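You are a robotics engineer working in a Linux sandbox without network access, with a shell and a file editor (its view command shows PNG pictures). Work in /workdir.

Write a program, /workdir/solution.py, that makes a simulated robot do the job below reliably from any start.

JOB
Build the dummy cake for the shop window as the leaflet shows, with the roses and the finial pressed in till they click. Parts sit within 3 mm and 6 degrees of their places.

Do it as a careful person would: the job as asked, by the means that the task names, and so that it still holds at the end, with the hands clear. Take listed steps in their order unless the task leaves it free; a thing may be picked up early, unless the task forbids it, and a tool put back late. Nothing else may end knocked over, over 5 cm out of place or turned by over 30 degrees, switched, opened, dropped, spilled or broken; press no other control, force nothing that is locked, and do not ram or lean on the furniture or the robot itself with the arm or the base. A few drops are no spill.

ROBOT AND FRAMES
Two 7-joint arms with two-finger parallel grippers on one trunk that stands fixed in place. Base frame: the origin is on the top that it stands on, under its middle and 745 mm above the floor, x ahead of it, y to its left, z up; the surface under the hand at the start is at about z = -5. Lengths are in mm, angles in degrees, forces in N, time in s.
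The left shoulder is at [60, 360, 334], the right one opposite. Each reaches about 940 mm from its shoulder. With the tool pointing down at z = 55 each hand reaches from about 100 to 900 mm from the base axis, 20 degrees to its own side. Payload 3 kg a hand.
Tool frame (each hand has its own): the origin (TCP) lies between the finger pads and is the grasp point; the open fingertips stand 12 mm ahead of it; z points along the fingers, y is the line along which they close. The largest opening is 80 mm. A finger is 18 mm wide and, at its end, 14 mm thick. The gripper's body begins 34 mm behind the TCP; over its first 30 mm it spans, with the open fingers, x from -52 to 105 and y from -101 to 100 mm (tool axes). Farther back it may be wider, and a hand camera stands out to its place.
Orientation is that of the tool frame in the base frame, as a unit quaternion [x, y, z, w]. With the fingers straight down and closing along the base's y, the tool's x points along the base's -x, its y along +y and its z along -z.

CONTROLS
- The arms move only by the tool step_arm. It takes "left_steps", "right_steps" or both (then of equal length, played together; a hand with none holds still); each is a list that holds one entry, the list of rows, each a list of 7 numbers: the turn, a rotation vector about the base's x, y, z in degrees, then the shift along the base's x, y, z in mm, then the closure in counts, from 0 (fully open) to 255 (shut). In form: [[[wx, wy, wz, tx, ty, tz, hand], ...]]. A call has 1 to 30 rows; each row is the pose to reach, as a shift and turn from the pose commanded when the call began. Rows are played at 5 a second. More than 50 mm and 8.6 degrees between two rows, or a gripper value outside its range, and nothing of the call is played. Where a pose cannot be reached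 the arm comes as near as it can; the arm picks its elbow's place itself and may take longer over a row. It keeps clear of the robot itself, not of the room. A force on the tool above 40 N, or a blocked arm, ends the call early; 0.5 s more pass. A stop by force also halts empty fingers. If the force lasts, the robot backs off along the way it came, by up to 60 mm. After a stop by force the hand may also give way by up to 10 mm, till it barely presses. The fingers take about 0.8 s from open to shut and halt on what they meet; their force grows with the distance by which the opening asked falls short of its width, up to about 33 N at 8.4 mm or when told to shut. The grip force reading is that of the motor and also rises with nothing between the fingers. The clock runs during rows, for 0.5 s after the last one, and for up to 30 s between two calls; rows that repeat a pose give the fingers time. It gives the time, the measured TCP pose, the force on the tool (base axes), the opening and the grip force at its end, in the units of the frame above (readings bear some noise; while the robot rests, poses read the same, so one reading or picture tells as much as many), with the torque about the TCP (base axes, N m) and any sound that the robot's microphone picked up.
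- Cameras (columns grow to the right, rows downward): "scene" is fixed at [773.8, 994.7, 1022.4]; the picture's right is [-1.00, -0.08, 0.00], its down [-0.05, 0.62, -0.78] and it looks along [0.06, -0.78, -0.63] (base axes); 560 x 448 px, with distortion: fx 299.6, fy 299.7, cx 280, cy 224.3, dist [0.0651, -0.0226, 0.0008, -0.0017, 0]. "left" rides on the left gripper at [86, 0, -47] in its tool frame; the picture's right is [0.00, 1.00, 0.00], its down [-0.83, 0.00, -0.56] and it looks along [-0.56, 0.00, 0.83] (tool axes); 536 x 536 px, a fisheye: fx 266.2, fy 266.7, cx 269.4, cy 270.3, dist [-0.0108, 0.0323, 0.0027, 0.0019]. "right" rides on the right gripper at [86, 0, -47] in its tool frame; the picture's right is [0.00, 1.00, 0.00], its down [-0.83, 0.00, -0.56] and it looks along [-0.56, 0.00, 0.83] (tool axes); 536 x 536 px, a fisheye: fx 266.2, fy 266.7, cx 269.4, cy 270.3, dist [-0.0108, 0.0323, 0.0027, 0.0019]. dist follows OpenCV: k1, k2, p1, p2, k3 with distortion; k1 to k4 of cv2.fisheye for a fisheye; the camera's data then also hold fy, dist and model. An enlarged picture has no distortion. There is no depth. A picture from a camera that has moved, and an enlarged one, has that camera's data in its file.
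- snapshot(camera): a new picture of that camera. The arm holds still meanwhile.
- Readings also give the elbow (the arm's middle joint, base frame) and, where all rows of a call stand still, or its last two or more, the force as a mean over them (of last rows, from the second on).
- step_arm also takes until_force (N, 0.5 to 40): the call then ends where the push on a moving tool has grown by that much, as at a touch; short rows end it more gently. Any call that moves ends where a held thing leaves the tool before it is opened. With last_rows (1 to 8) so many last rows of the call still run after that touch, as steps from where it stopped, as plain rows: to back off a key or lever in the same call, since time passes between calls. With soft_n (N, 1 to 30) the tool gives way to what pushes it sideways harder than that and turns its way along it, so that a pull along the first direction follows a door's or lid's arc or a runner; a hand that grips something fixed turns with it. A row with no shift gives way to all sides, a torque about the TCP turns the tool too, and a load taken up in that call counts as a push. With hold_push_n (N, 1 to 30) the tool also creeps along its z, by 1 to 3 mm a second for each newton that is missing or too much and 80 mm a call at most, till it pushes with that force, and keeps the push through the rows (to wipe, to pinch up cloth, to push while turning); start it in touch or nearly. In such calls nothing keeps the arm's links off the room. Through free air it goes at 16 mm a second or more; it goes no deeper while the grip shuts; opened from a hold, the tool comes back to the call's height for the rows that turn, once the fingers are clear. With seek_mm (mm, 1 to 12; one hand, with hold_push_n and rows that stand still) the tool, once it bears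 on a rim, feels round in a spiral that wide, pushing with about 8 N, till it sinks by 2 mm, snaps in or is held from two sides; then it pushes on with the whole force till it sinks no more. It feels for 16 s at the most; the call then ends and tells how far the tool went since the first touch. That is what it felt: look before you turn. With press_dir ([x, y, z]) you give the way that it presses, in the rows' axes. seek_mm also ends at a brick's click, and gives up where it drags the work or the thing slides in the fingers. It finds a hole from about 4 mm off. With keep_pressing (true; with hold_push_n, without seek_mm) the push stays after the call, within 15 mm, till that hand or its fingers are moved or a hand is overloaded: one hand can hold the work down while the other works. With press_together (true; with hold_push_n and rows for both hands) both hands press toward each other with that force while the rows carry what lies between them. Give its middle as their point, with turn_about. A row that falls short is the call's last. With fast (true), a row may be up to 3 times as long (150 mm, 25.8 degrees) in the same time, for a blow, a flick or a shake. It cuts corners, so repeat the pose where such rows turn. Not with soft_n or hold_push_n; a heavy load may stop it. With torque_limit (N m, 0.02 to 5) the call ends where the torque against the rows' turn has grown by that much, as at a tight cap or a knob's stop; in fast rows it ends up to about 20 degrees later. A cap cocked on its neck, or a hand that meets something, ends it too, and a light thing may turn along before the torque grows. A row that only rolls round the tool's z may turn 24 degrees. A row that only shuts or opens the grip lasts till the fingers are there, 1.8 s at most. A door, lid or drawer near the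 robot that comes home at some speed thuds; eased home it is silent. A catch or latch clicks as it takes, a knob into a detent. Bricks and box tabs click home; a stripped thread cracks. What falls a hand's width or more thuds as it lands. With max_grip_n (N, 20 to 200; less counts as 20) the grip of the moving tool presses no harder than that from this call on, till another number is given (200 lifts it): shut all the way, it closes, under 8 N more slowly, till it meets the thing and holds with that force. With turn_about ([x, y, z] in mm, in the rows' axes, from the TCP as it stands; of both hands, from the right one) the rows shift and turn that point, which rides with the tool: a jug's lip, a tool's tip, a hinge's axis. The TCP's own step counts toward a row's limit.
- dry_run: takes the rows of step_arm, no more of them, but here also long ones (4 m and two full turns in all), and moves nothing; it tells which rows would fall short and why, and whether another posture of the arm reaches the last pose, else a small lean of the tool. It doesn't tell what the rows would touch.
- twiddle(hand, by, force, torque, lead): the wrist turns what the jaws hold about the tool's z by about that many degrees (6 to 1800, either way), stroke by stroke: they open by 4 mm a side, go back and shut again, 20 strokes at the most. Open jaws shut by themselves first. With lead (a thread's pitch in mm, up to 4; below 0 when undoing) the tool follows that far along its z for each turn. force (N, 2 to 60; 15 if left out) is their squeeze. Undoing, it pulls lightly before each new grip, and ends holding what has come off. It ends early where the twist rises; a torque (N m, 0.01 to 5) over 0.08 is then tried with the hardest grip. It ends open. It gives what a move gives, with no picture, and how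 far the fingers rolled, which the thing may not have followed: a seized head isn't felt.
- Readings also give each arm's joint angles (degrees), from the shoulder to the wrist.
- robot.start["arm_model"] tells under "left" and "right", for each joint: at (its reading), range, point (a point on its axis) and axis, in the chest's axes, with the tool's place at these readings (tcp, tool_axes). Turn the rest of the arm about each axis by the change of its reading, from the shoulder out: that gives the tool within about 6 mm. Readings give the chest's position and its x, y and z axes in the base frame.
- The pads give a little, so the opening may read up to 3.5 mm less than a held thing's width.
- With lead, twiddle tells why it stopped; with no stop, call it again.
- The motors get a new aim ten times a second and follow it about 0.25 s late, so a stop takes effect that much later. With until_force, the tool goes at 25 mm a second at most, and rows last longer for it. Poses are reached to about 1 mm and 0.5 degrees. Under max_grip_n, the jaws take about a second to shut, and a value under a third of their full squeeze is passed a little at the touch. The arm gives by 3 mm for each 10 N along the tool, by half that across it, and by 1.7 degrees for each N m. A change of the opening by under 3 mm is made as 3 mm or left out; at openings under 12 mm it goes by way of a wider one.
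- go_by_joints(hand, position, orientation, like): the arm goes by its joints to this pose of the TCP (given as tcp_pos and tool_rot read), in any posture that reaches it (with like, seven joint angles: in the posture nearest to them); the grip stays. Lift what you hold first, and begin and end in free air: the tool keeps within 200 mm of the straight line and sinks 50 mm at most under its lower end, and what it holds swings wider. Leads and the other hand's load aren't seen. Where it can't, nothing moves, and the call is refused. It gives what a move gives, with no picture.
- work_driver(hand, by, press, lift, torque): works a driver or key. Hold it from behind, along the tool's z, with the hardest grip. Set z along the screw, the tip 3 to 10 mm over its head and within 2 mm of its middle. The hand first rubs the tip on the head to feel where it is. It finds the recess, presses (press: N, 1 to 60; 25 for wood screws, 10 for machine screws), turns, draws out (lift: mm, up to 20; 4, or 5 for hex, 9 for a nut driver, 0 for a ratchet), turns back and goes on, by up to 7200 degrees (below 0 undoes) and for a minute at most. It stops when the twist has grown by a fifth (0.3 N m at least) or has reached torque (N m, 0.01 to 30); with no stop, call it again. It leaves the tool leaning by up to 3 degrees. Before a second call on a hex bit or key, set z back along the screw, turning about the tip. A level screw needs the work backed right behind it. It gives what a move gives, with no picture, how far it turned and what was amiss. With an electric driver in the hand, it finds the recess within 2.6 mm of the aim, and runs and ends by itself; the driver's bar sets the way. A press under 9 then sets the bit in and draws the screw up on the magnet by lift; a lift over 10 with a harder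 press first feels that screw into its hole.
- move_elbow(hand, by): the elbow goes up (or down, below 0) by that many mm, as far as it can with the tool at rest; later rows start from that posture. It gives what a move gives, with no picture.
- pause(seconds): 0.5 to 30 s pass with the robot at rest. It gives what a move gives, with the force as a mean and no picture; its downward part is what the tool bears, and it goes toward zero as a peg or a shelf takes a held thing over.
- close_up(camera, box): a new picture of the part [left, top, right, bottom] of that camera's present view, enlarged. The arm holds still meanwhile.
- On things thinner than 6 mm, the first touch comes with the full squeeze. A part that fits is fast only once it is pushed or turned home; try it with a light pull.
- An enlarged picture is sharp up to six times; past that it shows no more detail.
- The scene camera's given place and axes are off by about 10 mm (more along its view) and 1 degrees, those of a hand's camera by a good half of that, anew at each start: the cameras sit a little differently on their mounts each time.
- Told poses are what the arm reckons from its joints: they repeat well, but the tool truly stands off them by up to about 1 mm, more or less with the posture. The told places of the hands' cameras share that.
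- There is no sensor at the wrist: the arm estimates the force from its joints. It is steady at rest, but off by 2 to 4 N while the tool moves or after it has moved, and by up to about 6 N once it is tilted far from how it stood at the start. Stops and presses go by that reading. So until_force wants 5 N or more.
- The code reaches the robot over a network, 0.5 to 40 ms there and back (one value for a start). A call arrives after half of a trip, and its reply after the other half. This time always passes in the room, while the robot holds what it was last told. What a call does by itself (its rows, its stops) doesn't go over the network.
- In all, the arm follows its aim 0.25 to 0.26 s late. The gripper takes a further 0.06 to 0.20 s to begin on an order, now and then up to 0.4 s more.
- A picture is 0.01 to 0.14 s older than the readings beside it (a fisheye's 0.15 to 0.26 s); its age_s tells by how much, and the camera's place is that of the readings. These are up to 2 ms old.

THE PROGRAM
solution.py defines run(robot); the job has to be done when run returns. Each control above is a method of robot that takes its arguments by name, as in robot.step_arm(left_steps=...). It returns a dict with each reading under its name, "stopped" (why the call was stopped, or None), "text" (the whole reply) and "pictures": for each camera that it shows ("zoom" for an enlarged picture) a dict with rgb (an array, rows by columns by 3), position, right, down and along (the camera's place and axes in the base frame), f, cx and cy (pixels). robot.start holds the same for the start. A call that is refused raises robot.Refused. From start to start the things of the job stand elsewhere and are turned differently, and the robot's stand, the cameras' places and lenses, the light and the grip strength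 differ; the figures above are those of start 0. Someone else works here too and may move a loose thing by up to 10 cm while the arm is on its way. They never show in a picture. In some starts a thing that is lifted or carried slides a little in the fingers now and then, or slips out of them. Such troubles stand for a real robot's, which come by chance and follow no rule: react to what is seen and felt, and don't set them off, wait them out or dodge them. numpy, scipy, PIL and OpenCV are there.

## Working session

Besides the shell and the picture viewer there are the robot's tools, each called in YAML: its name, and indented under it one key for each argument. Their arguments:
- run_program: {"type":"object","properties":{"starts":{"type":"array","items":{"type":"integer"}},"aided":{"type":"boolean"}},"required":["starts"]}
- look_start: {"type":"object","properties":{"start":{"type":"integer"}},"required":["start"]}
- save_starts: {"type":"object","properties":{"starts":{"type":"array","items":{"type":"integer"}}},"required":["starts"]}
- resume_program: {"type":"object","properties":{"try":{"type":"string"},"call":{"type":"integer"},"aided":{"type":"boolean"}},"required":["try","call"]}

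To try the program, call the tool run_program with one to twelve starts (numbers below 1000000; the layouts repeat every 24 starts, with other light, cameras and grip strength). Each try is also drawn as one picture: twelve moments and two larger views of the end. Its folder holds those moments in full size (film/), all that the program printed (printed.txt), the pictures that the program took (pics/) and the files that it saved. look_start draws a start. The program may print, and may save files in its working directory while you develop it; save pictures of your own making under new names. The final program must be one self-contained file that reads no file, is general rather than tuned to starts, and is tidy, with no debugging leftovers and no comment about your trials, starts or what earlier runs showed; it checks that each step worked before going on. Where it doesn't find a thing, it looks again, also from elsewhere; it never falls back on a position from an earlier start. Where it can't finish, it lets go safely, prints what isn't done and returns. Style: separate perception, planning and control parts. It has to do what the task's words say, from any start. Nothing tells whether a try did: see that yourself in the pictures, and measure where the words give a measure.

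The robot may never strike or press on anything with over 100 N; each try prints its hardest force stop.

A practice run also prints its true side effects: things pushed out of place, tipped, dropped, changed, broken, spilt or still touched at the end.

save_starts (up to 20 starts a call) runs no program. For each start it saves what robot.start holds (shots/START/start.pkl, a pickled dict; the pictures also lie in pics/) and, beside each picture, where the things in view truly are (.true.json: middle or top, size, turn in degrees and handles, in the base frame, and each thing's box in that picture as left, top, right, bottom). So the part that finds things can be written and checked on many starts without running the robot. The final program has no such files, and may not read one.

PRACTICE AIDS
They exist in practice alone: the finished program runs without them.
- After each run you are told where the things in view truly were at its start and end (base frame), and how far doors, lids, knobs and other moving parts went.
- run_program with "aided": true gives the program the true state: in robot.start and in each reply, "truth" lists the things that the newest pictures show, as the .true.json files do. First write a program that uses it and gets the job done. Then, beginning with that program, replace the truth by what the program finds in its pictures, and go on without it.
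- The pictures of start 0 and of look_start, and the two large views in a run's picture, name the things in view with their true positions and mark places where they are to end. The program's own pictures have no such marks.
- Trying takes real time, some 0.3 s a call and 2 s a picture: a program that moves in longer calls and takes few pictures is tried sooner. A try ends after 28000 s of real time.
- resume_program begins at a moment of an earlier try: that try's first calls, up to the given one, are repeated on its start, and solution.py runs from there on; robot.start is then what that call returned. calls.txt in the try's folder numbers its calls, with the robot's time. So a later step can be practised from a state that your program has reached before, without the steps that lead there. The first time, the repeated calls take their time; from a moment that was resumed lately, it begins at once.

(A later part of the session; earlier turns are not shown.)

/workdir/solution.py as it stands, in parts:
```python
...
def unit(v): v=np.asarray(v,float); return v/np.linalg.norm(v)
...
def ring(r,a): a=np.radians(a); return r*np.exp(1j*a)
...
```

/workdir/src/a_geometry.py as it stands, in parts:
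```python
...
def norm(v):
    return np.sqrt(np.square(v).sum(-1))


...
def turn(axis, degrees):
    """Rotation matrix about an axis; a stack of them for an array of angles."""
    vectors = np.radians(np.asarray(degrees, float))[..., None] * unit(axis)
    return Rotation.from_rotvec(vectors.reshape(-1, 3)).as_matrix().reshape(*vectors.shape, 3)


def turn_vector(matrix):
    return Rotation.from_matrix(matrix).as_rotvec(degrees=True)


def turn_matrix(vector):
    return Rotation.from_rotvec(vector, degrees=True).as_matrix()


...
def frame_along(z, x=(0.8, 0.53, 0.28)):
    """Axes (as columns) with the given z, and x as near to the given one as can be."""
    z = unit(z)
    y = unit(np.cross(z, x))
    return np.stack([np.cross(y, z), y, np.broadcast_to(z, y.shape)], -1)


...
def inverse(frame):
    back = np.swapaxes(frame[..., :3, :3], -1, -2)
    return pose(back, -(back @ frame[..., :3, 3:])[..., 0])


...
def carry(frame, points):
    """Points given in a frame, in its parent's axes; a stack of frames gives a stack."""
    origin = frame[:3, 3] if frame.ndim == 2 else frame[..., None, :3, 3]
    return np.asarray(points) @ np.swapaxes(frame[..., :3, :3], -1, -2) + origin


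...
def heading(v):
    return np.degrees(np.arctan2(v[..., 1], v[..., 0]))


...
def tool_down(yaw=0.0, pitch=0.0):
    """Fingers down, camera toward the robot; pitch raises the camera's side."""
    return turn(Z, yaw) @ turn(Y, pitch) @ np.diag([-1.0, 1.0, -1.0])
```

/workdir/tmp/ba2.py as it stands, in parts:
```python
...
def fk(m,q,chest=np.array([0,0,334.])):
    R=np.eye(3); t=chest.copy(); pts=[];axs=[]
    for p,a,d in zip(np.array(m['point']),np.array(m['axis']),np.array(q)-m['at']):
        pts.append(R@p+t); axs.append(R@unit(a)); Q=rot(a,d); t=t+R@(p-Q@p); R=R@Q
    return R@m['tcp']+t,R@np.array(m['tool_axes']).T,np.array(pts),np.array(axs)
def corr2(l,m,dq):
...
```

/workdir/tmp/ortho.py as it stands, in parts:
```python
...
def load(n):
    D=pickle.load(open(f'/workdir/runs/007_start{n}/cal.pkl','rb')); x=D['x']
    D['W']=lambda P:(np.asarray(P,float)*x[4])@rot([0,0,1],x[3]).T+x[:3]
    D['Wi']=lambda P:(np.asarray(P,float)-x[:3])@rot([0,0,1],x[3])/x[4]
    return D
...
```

View /workdir/tmp/a.png

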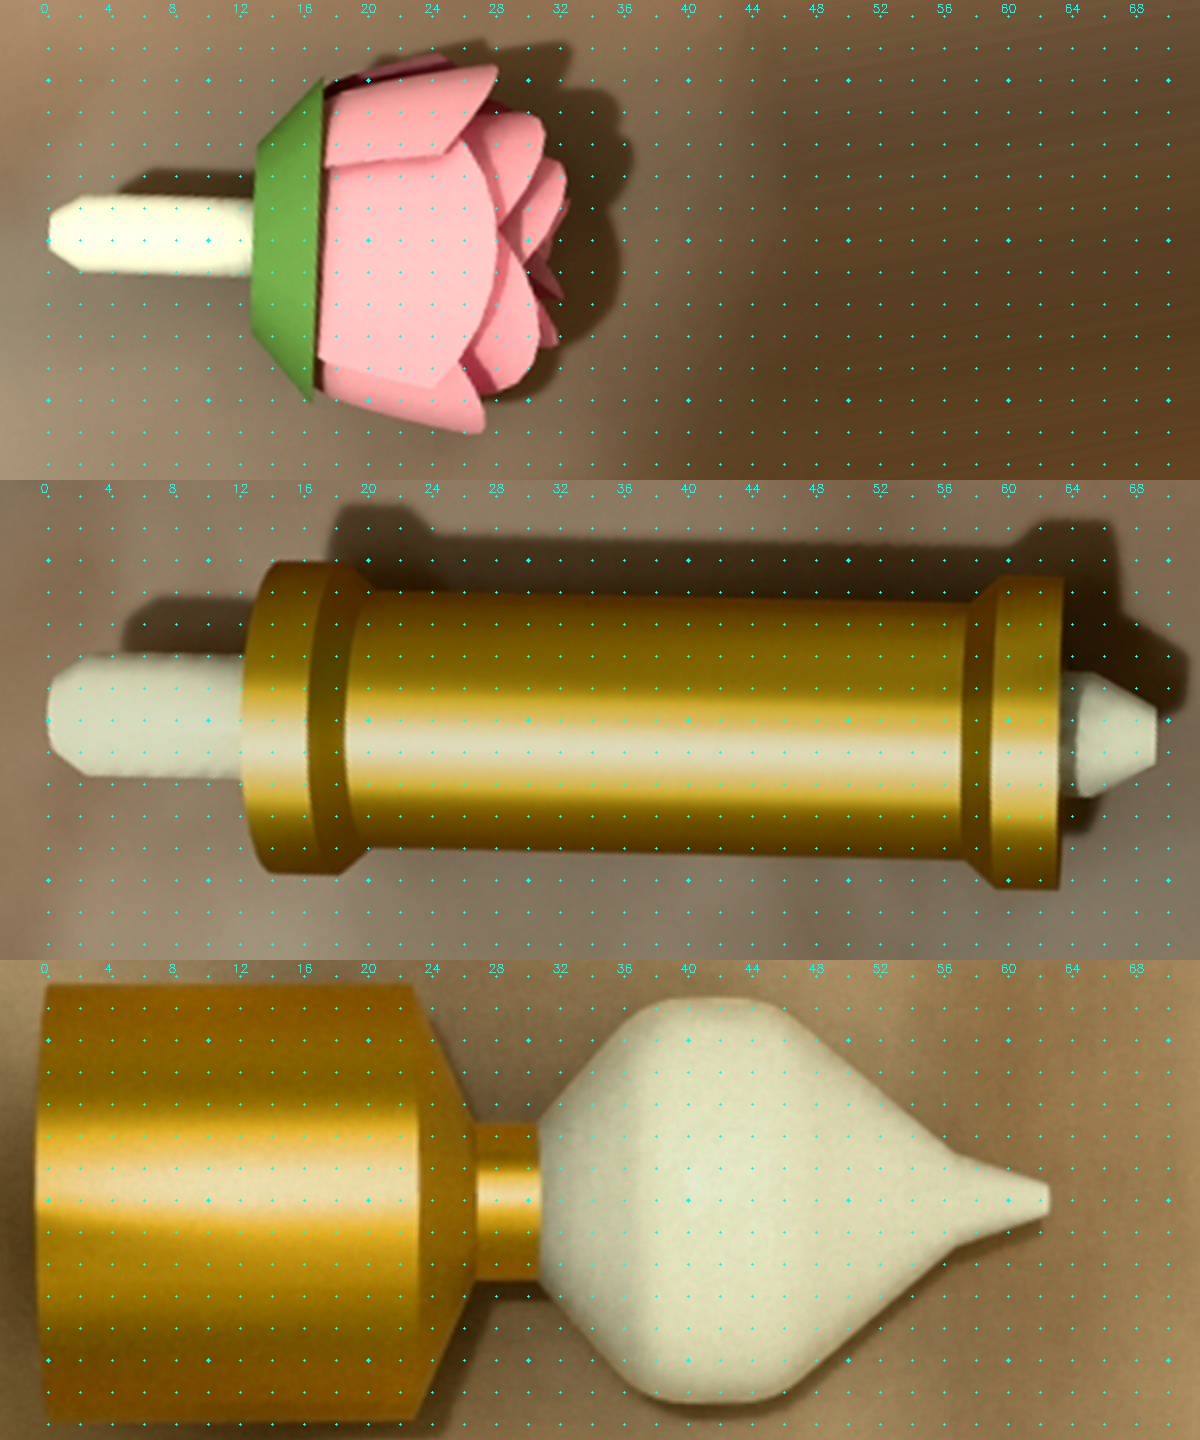

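```bash
cd /workdir; cat > src/b_kit.py <<'E'
# ======================================================================================
# The kit. Its sizes share one scale factor, which is measured at each start.
# ======================================================================================

@dataclass(eq=False)
class Shape:
    """A solid of revolution. Each row of the outline is a height over the foot, a radius,
    and the colour of the surface from there to the next row."""
    name: str
    outline: list
    sink: float = 0.0       # how much of the foot goes into a socket
    scale: float = 1.0

    def __post_init__(self):
        self.z, self.r = self.scale * np.array([row[:2] for row in self.outline], float).T
        self.colours = [row[2] for row in self.outline[:-1]]
        self.length, self.radius = self.z[-1], self.r.max()
        self.seat = self.sink * self.scale
        self.is_rose, self.is_tier = "rose" in self.name, "tier" in self.name

    def radius_at(self, z):
        return np.interp(z, self.z + 1e-6 * np.arange(len(self.z)), self.r, left=0, right=0)


def rose(colour):
    return Shape(colour + " rose", [
        (0, 0, "white"), (0, 1.1, "white"), (2, 2.45, "white"), (12.7, 2.45, "green"),
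        (12.7, 5.8, "green"), (16.8, 10.2, "green"), (16.8, 9.3, colour), (26, 11.2, colour),
        (30.5, 8.5, colour), (32.4, 4, colour), (32.4, 0, None)], sink=12.7)


def tier(name, plate, body, ribbon, top, post, length):
    return Shape(name, [
        (0, 0, "white"), (0, plate, "white"), (7, plate, "white"), (7, body, "white"),
        (13, body, "ribbon"), (ribbon, body, "white"), (top - 3, body, "white"),
        (top - 0.9, body - 0.9, "white"), (top, body - 3, "white"), (top, post, "white"),
        (length - 2, post, "white"), (length, post - 1.5, "white"), (length, 0, None)])


SHAPES = [
    rose("pink"), rose("yellow"),
    Shape("pillar", [
        (0, 0, "white"), (0, 2, "white"), (2.3, 3.85, "white"), (13.8, 3.85, "gold"),
        (13.8, 9.8, "gold"), (17.9, 9.8, "gold"), (19.9, 8.1, "gold"), (57.4, 8.1, "gold"),
        (59.4, 9.8, "gold"), (63.4, 9.8, "gold"), (63.4, 3.85, "white"), (65, 3.85, "white"),
        (69, 1.8, "white"), (69, 0, None)], sink=13.8),
    Shape("finial", [
        (0, 0, "gold"), (0, 13.6, "gold"), (23, 13.6, "gold"), (26.6, 4.9, "gold"),
        (30.7, 4.9, "white"), (36.5, 11.4, "white"), (39, 12.7, "white"), (44, 12.7, "white"),
        (46.5, 11.5, "white"), (56.7, 3, "white"), (62.6, 0.9, "white"), (62.6, 0, None)]),
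    tier("middle tier", 76.4, 67.5, 27, 54, 7.7, 77.5),
    tier("top tier", 49, 42, 27, 48, 7.3, 66.7),
]
COUNTS = {"pink rose": 6, "yellow rose": 3, "pillar": 6, "finial": 1,
          "middle tier": 1, "top tier": 1}

# The bottom tier, its board and the rack are one piece. Its frame lies in the middle of
# the bottom tier's top face, with y toward the rack.
PINK_SOCKETS = ring(90, np.arange(30, 360, 60))
GOLD_SOCKETS = ring(54.8, [180, 60, -60])
SOCKET_RING, ROSE_HOLE, PILLAR_HOLE = 7.2, 2.7, 4.2
RACK_TOP, BOARD_TOP, TABLE_TOP = -60.0, -75.0, -89.0


class Kit:
    """Where the fixed part of the kit stands and how large everything is."""

    def __init__(self, centre, yaw, scale):
        self.centre, self.yaw, self.scale = np.array(centre, float), yaw, scale
        self.frame = pose(turn(Z, yaw), centre)
        self.shapes = {s.name: replace(s, scale=scale) for s in SHAPES}

    def at(self, points):
        return carry(self.frame, self.scale * np.asarray(points, float))

    def local(self, points):
        return carry(inverse(self.frame), points) / self.scale


E
cat > src/c_views.py <<'E'
# ======================================================================================
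# Perception: pictures and the cameras' mounts
# ======================================================================================

def told_frame(picture):
    axes = np.column_stack([picture["right"], picture["down"], picture["along"]])
    return pose(Rotation.from_matrix(axes).as_matrix(), picture["position"])


@dataclass(eq=False)
class Camera:
    """What has been learnt about a hand's camera."""
    mount: np.ndarray = field(default_factory=pose)     # its true frame in its told frame
    white: np.ndarray = field(default_factory=lambda: np.ones(3))   # how it shows icing


class View:
    """A picture with the geometry of the camera that took it."""

    def __init__(self, picture, camera):
        self.rgb, self.camera, self.told = picture["rgb"], camera, told_frame(picture)
        self.focal = np.array([picture["f"], picture.get("fy", picture["f"])], float)
        self.middle = np.array([picture["cx"], picture["cy"]], float)
        self.fisheye = np.array(picture["dist"]) if picture.get("model") == "fisheye" else None
        self.size = np.array(self.rgb.shape[1::-1])
        self.blinds = []        # solids in front of the scene, such as the fingers
        self.maps = {}

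    @property
    def frame(self):
        return self.told @ self.camera.mount

    @property
    def position(self):
        return self.frame[:3, 3]

    def project(self, points, frame=None):
        frame = self.frame if frame is None else frame
        q = (np.asarray(points) - frame[:3, 3]) @ frame[:3, :3]
        if self.fisheye is None:
            return q[..., :2] / np.maximum(q[..., 2:], 1) * self.focal + self.middle
        off = np.maximum(norm(q[..., :2]), 1e-9)
        theta = np.arctan2(off, q[..., 2])
        bent = theta * np.polyval([*self.fisheye[::-1], 1], theta ** 2)
        return q[..., :2] * (bent / off)[..., None] * self.focal + self.middle

    def rays(self, pixels):
        flat = (np.asarray(pixels, float) - self.middle) / self.focal
        if self.fisheye is not None:
            flat = cv2.fisheye.undistortPoints(flat.reshape(1, -1, 2), np.eye(3),
                                               self.fisheye).reshape(flat.shape)
        return unit(flat @ self.frame[:3, :2].T + self.frame[:3, 2])

    def on_plane(self, pixels, point, normal=Z):
        rays = self.rays(pixels)
        return self.position + rays * ((point - self.position) @ normal / (rays @ normal))[..., None]

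    def px_per_mm(self, point):
        return self.focal[0] / max((point - self.position) @ self.frame[:3, 2], 1)

    def inside(self, pixels, margin=0):
        return ((pixels >= margin) & (pixels <= self.size - 1 - margin)).all(-1)

    def shows(self, points, margin=0):
        return self.inside(self.project(points), margin)


def sample(image, pixels):
    """Interpolated values of an image at a (rows, columns, 2) array of pixels."""
    return cv2.remap(image, np.ascontiguousarray(pixels, np.float32), None, cv2.INTER_LINEAR,
                     borderMode=cv2.BORDER_REPLICATE)


def blur(image, sigma):
    return cv2.GaussianBlur(image, (0, 0), sigma)


def disc(radius):
    return cv2.getStructuringElement(cv2.MORPH_ELLIPSE, (2 * int(radius) + 1,) * 2)


def peaks(image, spacing, least):
    """Pixels of the local maxima of an image, the highest first."""
    rows, columns = np.nonzero((image == cv2.dilate(image, disc(spacing))) & (image > least))
    order = np.argsort(-image[rows, columns])
    return np.column_stack([columns, rows])[order].astype(float)


def ridge(strength, offsets, preference=1.0):
    """For each row of edge strengths: the offset of its peak, to a fraction of a step,
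    and the peak's height."""
    rows = np.arange(len(strength))
    k = (strength * preference)[:, 1:-1].argmax(1) + 1
    before, top, after = (strength[rows, k + i] for i in (-1, 0, 1))
    part = np.clip(0.5 * (before - after) / np.minimum(before - 2 * top + after, -1e-9), -1, 1)
    return offsets[k] + part * (offsets[1] - offsets[0]), top


def dark_spots(view, point, normal=Z, width=9.0):
    """Where the small dark spots of a picture lie, if they lie in the given plane."""
    shrink = min(1.0, 8 / (width * view.px_per_mm(point)))
    grey = view.rgb[..., 1:].mean(2, dtype=np.float32)
    grey = np.log(cv2.resize(grey, None, fx=shrink, fy=shrink, interpolation=cv2.INTER_AREA) + 10)
    depth = blur(cv2.morphologyEx(grey, cv2.MORPH_BLACKHAT, disc(6)), 1.2)
    pixels = (peaks(depth * (grey + depth > np.log(70)), 3, 0.2)[:400] + 0.5) / shrink - 0.5
    return view.on_plane(pixels, point, normal) if len(pixels) else np.zeros((0, 3))


def fit_circle(view, centre, radius, normal=Z, reach=2.0):
    """The middle of the circular edge of about this radius near the given point, or None."""
    spokes = ring(1, np.arange(0, 360, 7.5))
    terms = np.column_stack([spokes[:, :2], np.ones(len(spokes))])
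    axes, found, image = frame_along(normal), radius, view.rgb.astype(np.float32)
    if not view.shows(centre + radius * spokes @ axes.T, 2).all():
        return None
    for span in (reach, 0.6 * reach, 0.8):
        radii = found + np.arange(-span - 0.3, span + 0.35, 0.1)
        points = centre + radii[:, None] * (spokes @ axes.T)[:, None]
        strips = cv2.GaussianBlur(sample(image, view.project(points)), (7, 1), 1.5)
        edges, _ = ridge(norm(np.gradient(strips, axis=1)), radii)
        weights = np.ones(len(spokes))
        for _ in range(8):
            fit = np.linalg.lstsq(terms * weights[:, None], edges * weights, rcond=None)[0]
            errors = edges - terms @ fit
            weights = 1 / np.hypot(1, errors / 0.15)
        centre, found = centre + axes[:, :2] @ fit[:2], fit[2]
    good = np.median(abs(errors)) < 0.2 and abs(found - radius) < 0.4 + 0.08 * radius
    return centre if good else None


def match_pattern(spots, pattern, slack):
    """Lay a flat pattern over spots, both as complex numbers. Gives the mean miss, the
    pattern's middle and its complex turn and stretch, which is within slack of 1."""
    first, second = np.meshgrid(spots, spots)
    factors = (second - first) / (pattern[1] - pattern[0])
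    fits = abs(abs(factors) - 1) < slack
    if not fits.any():
        return np.inf, 0j, 1 + 0j
    factors = factors[fits]
    middles = first[fits] - factors * pattern[0]
    misses = np.mean([np.minimum(abs((middles + factors * p)[:, None] - spots).min(1), 10)
                      for p in pattern], axis=0)
    best = misses.argmin()
    return misses[best], middles[best], factors[best]


def flat(points):
    return points[..., 0] + 1j * points[..., 1]


def sight_kit(view, height=80.0):
    """A rough place of the bottom tier from its nine sockets in one picture, or None."""
    ahead = view.on_plane(view.size / 2, height * Z)
    spots = dark_spots(view, ahead)
    spots = flat(spots[norm(spots - ahead) < 450])
    pattern = flat(np.vstack([PINK_SOCKETS[[0, 3, 1, 2, 4, 5]], GOLD_SOCKETS]))
    miss, middle, factor = match_pattern(spots, pattern, 0.2)
    if miss > 2.5:
        return None
    yaw = (np.angle(factor, deg=True) + 60) % 120 - 60
    return Kit([middle.real, middle.imag, height], yaw, abs(factor))


def pink_rings(view):
    """The indices and pixels of the pink socket rings that an enlarged picture shows."""
    kit = sight_kit(view)
    if kit is None:
        return [], []
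    centres = [fit_circle(view, p, SOCKET_RING * kit.scale, reach=2.5) for p in kit.at(PINK_SOCKETS)]
    seen = [i for i, centre in enumerate(centres) if centre is not None]
    return seen, np.array([view.project(centres[i]) for i in seen])


def calibrate(views, rough):
    """Solves for the cameras' mounts (set in place) and the kit's place and scale, from
    pictures of the bottom tier. Gives the kit, or None if the pictures do not agree."""
    cameras = list(dict.fromkeys(view.camera for view in views))
    sightings = [(view, *pink_rings(view)) for view in views]
    sightings = [s for s in sightings if len(s[1]) >= 3]
    if any(sum(s[0].camera is camera for s in sightings) < 4 for camera in cameras):
        return None

    def errors(x):
        for camera, m in zip(cameras, x[5:].reshape(-1, 6)):
            camera.mount = pose(turn_matrix(m[3:]), m[:3])
        rings = carry(pose(turn(Z, x[3]), x[:3]), x[4] * PINK_SOCKETS)
        return np.concatenate([(view.project(rings[seen]) - pixels).ravel() / view.px_per_mm(x[:3])
                               for view, seen, pixels in sightings] + [0.02 * x[5:]])

    start = np.r_[rough.centre, rough.yaw, rough.scale, np.zeros(6 * len(cameras))]
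    x = least_squares(errors, start, loss="soft_l1", f_scale=0.5, x_scale="jac").x
    if np.median(abs(errors(x))) > 0.6:
        return None
    kit = Kit(x[:3], x[3], x[4])
    icing = kit.at(ring(np.array([[20], [40], [72]]), np.arange(0, 360, 20)))
    for camera in cameras:
        colours = np.vstack([sample(view.rgb, view.project(icing)).reshape(-1, 3)
                             for view, _, _ in sightings if view.camera is camera]) + 1.0
        colours = colours[colours.max(1) <= max(235, np.percentile(colours.max(1), 15))]
        camera.white = np.median(colours / colours[:, 1:2], axis=0)
    return kit


E
cat > src/f_chain.py <<'E'
# ======================================================================================
# Planning: the arms' kinematics
# ======================================================================================

class Chain:
    """Forward and inverse kinematics of one arm, for many postures at once."""

    MARGINS = np.array([[15, 15], [15, 15], [15, 15], [32, 9], [15, 15], [15, 15], [16, 16]])

    def __init__(self, model, chest):
        self.at, self.chest = np.array(model["at"]), chest
        self.points, self.axes = np.array(model["point"]), unit(model["axis"])
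        self.tool = pose(Rotation.from_matrix(np.transpose(model["tool_axes"])).as_matrix(),
                         model["tcp"])
        self.low, self.high = (np.array(model["range"]) + self.MARGINS * [1, -1]).T
        self.shoulder = carry(chest, self.points[0])

    def forward(self, joints):
        """For rows of joint angles: the tool's poses, the joints' places and their axes."""
        angles = np.radians(np.atleast_2d(joints) - self.at)[..., None, None]
        rotation = np.tile(self.chest[:3, :3], (len(angles), 1, 1))
        origin, places, axes = self.chest[:3, 3], [], []
        for i, (point, axis) in enumerate(zip(self.points, self.axes)):
            places.append(rotation @ point + origin)
            axes.append(rotation @ axis)
            k = np.cross(np.eye(3), axis)
            rotation = rotation @ (np.eye(3) + np.sin(angles[:, i]) * k
                                   + (1 - np.cos(angles[:, i])) * (k @ k))
            origin = places[-1] - rotation @ point
        return pose(rotation, origin) @ self.tool, np.stack(places, 1), np.stack(axes, 1)

    def plain_posture(self, goals):
        """First guesses: the elbow up, the arm and the wrist turned toward each goal."""
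        joints = np.tile([0.0, 20, 0, 115, 0, 50, 0], (len(goals), 1))
        joints[:, 0] = heading(goals[:, :3, 3] - 150 * goals[:, :3, 2] - self.shoulder) * self.axes[0, 2]
        tools, _, axes = self.forward(joints)
        rest = np.swapaxes(tools[:, :3, :3], 1, 2) @ goals[:, :3, :3]
        roll = np.degrees(np.arctan2(rest[:, 1, 0] - rest[:, 0, 1], rest[:, 0, 0] + rest[:, 1, 1]))
        joints[:, 6] = roll * np.sign(axes[0, 6] @ tools[0, :3, 2])
        return joints

    def converge(self, goals, joints):
        """Newton's method with the upper arm's twist held. Also gives a cost for each posture,
        which is infinite where the goal is missed or a joint comes too near its end."""
        joints, free = joints.copy(), [0, 1, 3, 4, 5, 6]
        for _ in range(16):
            tools, places, axes = self.forward(joints)
            twist = turn_vector(goals[:, :3, :3] @ np.swapaxes(tools[:, :3, :3], 1, 2))
            error = np.hstack([(goals - tools)[:, :3, 3] / 300, np.radians(twist)])
            if norm(error).max() < 1e-4:
                break
            rates = np.concatenate([np.cross(axes, tools[:, None, :3, 3] - places) / 300, axes], 2)[:, free]
            normal = rates @ np.swapaxes(rates, 1, 2) + 1e-3 * np.eye(6)
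            step = np.linalg.solve(normal, rates @ error[..., None])[..., 0]
            joints[:, free] += np.degrees(step / np.maximum(1, abs(step).max(1) / 0.45)[:, None])
        middle = (self.low + self.high) / 2
        joints = (joints - middle + 180) % 360 - 180 + middle
        spare = np.minimum(joints - self.low, self.high - joints).min(1)
        cost = abs(joints[:, 2]) / 20 + np.maximum(0, 1 - spare / 12)
        return joints, np.where((norm(error) < 3e-3) & (spare > 0), cost, np.inf)

    def solve(self, goals):
        """The most comfortable posture for each goal, and its cost."""
        goals = np.reshape(goals, (-1, 4, 4))
        seeds = self.plain_posture(goals)
        joints, cost = self.converge(goals, seeds)
        for twist in (30, -30):
            todo = np.nonzero(np.isinf(cost))[0]
            if len(todo):
                joints[todo], cost[todo] = self.converge(
                    goals[todo], seeds[todo] + twist * np.array([-0.7, 0, 1, 0, 0, 0, 0]))
        return joints, cost


E
cat > src/h_arm.py <<'E'
# ======================================================================================
# Control: one arm
# ======================================================================================

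class Setback(Exception):
    """A step did not go as planned; the builder looks again and tries anew."""


class Link:
    """The robot and its latest readings."""

    def __init__(self, robot):
        self.robot, self.readings = robot, robot.start

    def call(self, control, **arguments):
        try:
            reply = getattr(self.robot, control)(**arguments)
        except self.robot.Refused as refusal:
            raise Setback(f"{control} was refused: {refusal}") from refusal
        if "time_s" in reply:
            self.readings = reply
        return reply


def between(start, goal, step, turn_step=8.0):
    """Evenly spaced poses from start (left out) to goal."""
    shift, twist = goal[:3, 3] - start[:3, 3], turn_vector(goal[:3, :3] @ start[:3, :3].T)
    count = int(np.ceil(max(norm(shift) / step, norm(twist) / turn_step, 1)))
    shares = np.arange(1, count + 1)[:, None] / count
    return list(pose(turn_matrix(shares * twist) @ start[:3, :3], start[:3, 3] + shares * shift))


class Arm:
    def __init__(self, link, name):
        start = link.robot.start
        self.link, self.name, self.side = link, name, 1 if name == "left" else -1
        self.chain = Chain(start["arm_model"][name],
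                           pose(np.transpose(start["chest axes"]), start["chest position"]))
        self.camera = Camera()
        self.lens = self.wide_view()
        self.lens_in_tool = inverse(self.pose) @ self.lens.told
        self.closure = int(np.clip(round(255 * (1 - self.width / 80)), 0, 255))

    def reading(self, name):
        return np.array(self.link.readings[f"{self.name}_{name}"], float)

    @property
    def pose(self):
        return pose(Rotation.from_quat(self.reading("tool_rot")).as_matrix(), self.reading("tcp_pos"))

    @property
    def joints(self):
        return self.reading("joint angles")

    @property
    def force(self):
        return self.reading("ft_force")

    @property
    def width(self):
        return float(self.reading("gripper_width"))

    def play(self, poses, settle=0, **options):
        """Moves through the poses, a row each, and rests for some rows. Gives the reply of
        the last call, which is the first one that was stopped."""
        poses = list(poses) + [poses[-1]] * settle
        for first in range(0, len(poses), 30):
            start = self.pose
            rows = [[*turn_vector(p[:3, :3] @ start[:3, :3].T).tolist(),
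                     *(p - start)[:3, 3].tolist(), self.closure] for p in poses[first:first + 30]]
            reply = self.link.call("step_arm", **{f"{self.name}_steps": [rows]}, **options)
            if "out of reach" in reply["text"]:
                raise Setback("the arm fell short")
            if reply["stopped"]:
                break
        return reply

    def follow(self, poses, settle=0):
        """Like play, for free air: any stop is a setback."""
        reply = self.play(poses, settle)
        if reply["stopped"]:
            raise Setback(reply["stopped"])

    def line(self, goal, step=40.0, settle=0):
        self.follow(between(self.pose, goal, step), settle)

    def sweep(self, postures, goal, settle=0):
        """Leads the tool along the way that it takes when the joints turn evenly from each
        posture to the next, and on to the exact goal."""
        ends = [self.joints, *postures]
        fine = np.vstack([np.linspace(a, b, int(abs(b - a).max() * 3) + 2) for a, b in zip(ends, ends[1:])])
        way = self.chain.forward(fine)[0]
        spans = np.maximum(norm(np.diff(way[:, :3, 3], axis=0)) / 44,
                           norm(turn_vector(way[1:, :3, :3] @ np.swapaxes(way[:-1, :3, :3], 1, 2))) / 7.3)
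        run = np.r_[0, np.cumsum(spans)]
        marks = np.linspace(0, run[-1], int(np.ceil(run[-1])) + 1)[1:-1]
        stops = [self.pose, *way[np.searchsorted(run, marks)], goal]
        self.follow([p for a, b in zip(stops, stops[1:]) for p in between(a, b, 48, 8.2)], settle)

    def restore(self, posture):
        """Brings the elbow back to a planned posture if it has wandered, the tool at rest."""
        if abs(self.joints - posture).max() > 14:
            here = self.pose
            self.link.call("go_by_joints", hand=self.name, position=here[:3, 3].tolist(),
                           orientation=Rotation.from_matrix(here[:3, :3]).as_quat().tolist(),
                           like=posture.tolist())

    def wide_view(self):
        return View(self.link.call("snapshot", camera=self.name)["pictures"][self.name], self.camera)

    def close_view(self, centre, radius):
        """An enlarged picture of a ball of space."""
        frame = self.pose @ self.lens_in_tool @ self.camera.mount
        rim = centre + ring(radius, [0, 90, 180, 270]) @ frame_along(centre - frame[:3, 3], frame[:3, 0]).T
        pixels = self.lens.project(rim, frame)
        low = np.clip(pixels.min(0), 0, self.lens.size - 41)
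        high = np.clip(pixels.max(0), low + 40, self.lens.size - 1)
        reply = self.link.call("close_up", camera=self.name, box=np.r_[low, high].round().astype(int).tolist())
        return View(reply["pictures"]["zoom"], self.camera)

    def viewpoint(self, rotation, eye):
        """The tool's pose that puts the camera at the given place."""
        return pose(rotation, eye - rotation @ self.lens_in_tool[:3, 3])


E
cat > dev/trace.py <<'E'
import pickle, time, sys
class Trace:
    """dev wrapper: records pictures and calls"""
    def __init__(s,robot):
        s._r=robot; s.start=robot.start; s.Refused=robot.Refused; s.f=open('trace.txt','w',buffering=1); s.n=0; s.last=robot.start
        s.p=open('pics.pkl','wb'); pickle.dump({k:v for k,v in robot.start.items() if k!='pictures'},s.p)
        global TR; TR=s
    def __getattr__(s,name):
        def call(**kw):
            s.n+=1; t=time.time()
            try: r=getattr(s._r,name)(**kw)
            except s.Refused as e: print(s.n,name,'REFUSED',e,file=s.f); raise
            h='left' if 'left_steps' in kw or 'left' in(kw.get('hand'),kw.get('camera')) else 'right'
            fr=sys._getframe(2); names=[]
            while fr and fr.f_code.co_name not in('run','build'): names.append(fr.f_code.co_name); fr=fr.f_back
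            who='<'.join(n for n in names if n not in('play','follow','<listcomp>'))[:50]
            if 'time_s' in r:
                s.last=r
                extra=[l[:150] for l in r['text'].split('\n') if not l.startswith(('left_','right_','time_s','chest','stops so far')) and 'joints allow' not in l]
                opt={k:v for k,v in kw.items() if not k.endswith('steps') and k not in('hand','position','orientation','like')}
                print(s.n,r['time_s'],h[0],who,opt or '',r[h+'_tcp_pos'],'F',r[h+'_ft_force'],'w',r[h+'_gripper_width'],'q',[round(x) for x in r[h+'_joint angles']],extra or '',file=s.f)
            for c,p in r['pictures'].items():
                print(s.n,h[0],'pic',who,file=s.f)
                p['n']=s.n
                pickle.dump(dict(n=s.n,hand=h,who=who,pic={**p,'rgb':cv2.imencode('.png',p['rgb'])[1]},truth=r.get('truth'),state={k:v for k,v in s.last.items() if k.startswith(('left_','right_'))}),s.p); s.p.flush()
            return r
        return call
def note(*a): print('   #',*a,file=TR.f)
np.set_printoptions(precision=2,suppress=True,linewidth=200)
E
cat > dev/e6.py <<'E'
def run(robot):
    link=Link(Trace(robot)); arms=[Arm(link,'right'),Arm(link,'left')]
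    def go(a,T,settle=2):
        q,c=a.chain.solve(T)
        if np.isinf(c[0]): note('no ik',T[:3,3]); return False
        a.sweep([q[0]],T,settle); note('plan',q[0].round()); a.restore(q[0]); return True
    def park(a): go(a,pose(tool_down(a.side*25),[420,a.side*530,380]),0)
    park(arms[1])
    go(arms[0],pose(tool_down(0,20),[600,-140,380]))
    kit=sight_kit(arms[0].wide_view()); cal=[]
    for a in arms:
        az=heading(kit.centre-a.chain.shoulder)
        for eye in([0,380,350],[40,120,350]):
            for k in range(6):
                e=kit.at(np.array(eye)*[1,a.side,1])-ring(30*k,az)
                if go(a,a.viewpoint(tool_down(kit.yaw,18-3*k),e)): break
            a.wide_view(); cal.append(a.close_view(kit.centre,115))
            for x,y in product((-120,110),(135,390)): a.close_view(kit.at([x,y*a.side,-75]),165)
        for yaw,lx,ly in((70,-15,0),(0,20,-15),(-75,-20,10),(-155,0,0)):
            for out in range(0,50,10):
                Q=turn(Z,az)@turn(X,lx*a.side)@turn(Y,ly-out)@tool_down(yaw*a.side)
                if go(a,a.viewpoint(Q,kit.centre-280*Q@unit([-.3,0,.95]))): break
            cal.append(a.close_view(kit.centre,115))
        park(a)
    kit=calibrate(cal,kit)
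    note(kit.centre,kit.yaw,kit.scale,[a.camera for a in arms])
E
cat src/a_*.py src/b_*.py src/c_*.py src/f_*.py src/h_*.py dev/trace.py dev/e6.py > solution.py; python3 - <<'E'
import sys,glob,pickle,time
sys.path.insert(0,'/workdir')
from solution import *
for f in sorted(glob.glob('/workdir/runs/007*/log.pkl')):
    D=pickle.load(open(f,'rb')); L=D['log']; C={'left':Camera(),'right':Camera()}
    t=time.time(); kit=sight_kit(View(L[0]['pic'],C['right'])); print(kit.centre,time.time()-t)
    kit=calibrate([View(l['pic'],C[l['cam']]) for l in L if l['tag']=='cal'],kit); print(kit.centre,kit.yaw,kit.scale,C['left'].white,C['right'].white,time.time()-t)
    for h in C:
        ch=Chain(D['start']['arm_model'][h],pose(np.eye(3),[0,0,334]))
        G=np.array([pose(Rotation.from_quat(l['state'][h+'_tool_rot']).as_matrix(),l['state'][h+'_tcp_pos']) for l in L if l['cam']==h])
        t=time.time(); q,c=ch.solve(G); print(c,time.time()-t)
E
```

```text
[576.81  37.11  80.  ] 0.04708218574523926
[579.89  35.04  84.03] 3.1712294090367226 1.0015946722236773 [1.01 1.   0.87] [1.03 1.   0.8 ] 0.26884961128234863
[0.   0.   0.   0.   0.43 0.   0.   0.   0.   0.   0.   0.   0.   0.   0.  ] 0.002557992935180664
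[0.   0.   0.   0.   0.   0.95 0.   0.   0.   0.   0.   0.   0.   0.   0.   0.   0.   0.  ] 0.0026962757110595703
[520.65 -74.88  80.  ] 0.11144042015075684
[517.34 -77.81  81.79] 1.7955471586680578 0.9446839887006206 [1.05 1.   0.76] [1.01 1.   0.79] 0.3297107219696045
[0.   0.   0.   0.   2.12 0.   0.   0.   0.   0.   0.   0.   0.   0.   0.87] 0.004897594451904297
[0.   0.   0.   0.   0.09 0.4  0.   0.   0.   0.   0.   0.   0.   0.   0.   0.   0.   0.  ] 0.0021321773529052734
[ 603.56 -176.95   80.  ] 0.07206249237060547
[ 599.18 -173.36   87.82] -5.842289948536217 1.023658691016619 [1.18 1.   0.77] [1.18 1.   0.75] 0.29498958587646484
[ inf 0.   0.   0.    inf 0.   0.   0.   0.   0.   0.   0.   0.   0.   0.23] 0.015572071075439453
[0. 0. 0. 0. 0. 0. 0. 0. 0. 0. 0. 0. 0. 0. 0. 0. 0. 0.] 0.0021991729736328125
```

```bash
cd /workdir && ls && wc -l src/* dev/*
```

```text
dev
pics
runs
shots
solution.py
src
start0
tmp
  100 src/a_geometry.py
   79 src/b_kit.py
  203 src/c_views.py
   74 src/f_chain.py
  125 src/h_arm.py
   54 dev/base.py
   36 dev/e1.py
   13 dev/e2.py
   31 dev/e3.py
   29 dev/e4.py
   20 dev/e5.py
   26 dev/e6.py
   28 dev/holes0.py
   29 dev/trace.py
  847 total
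```

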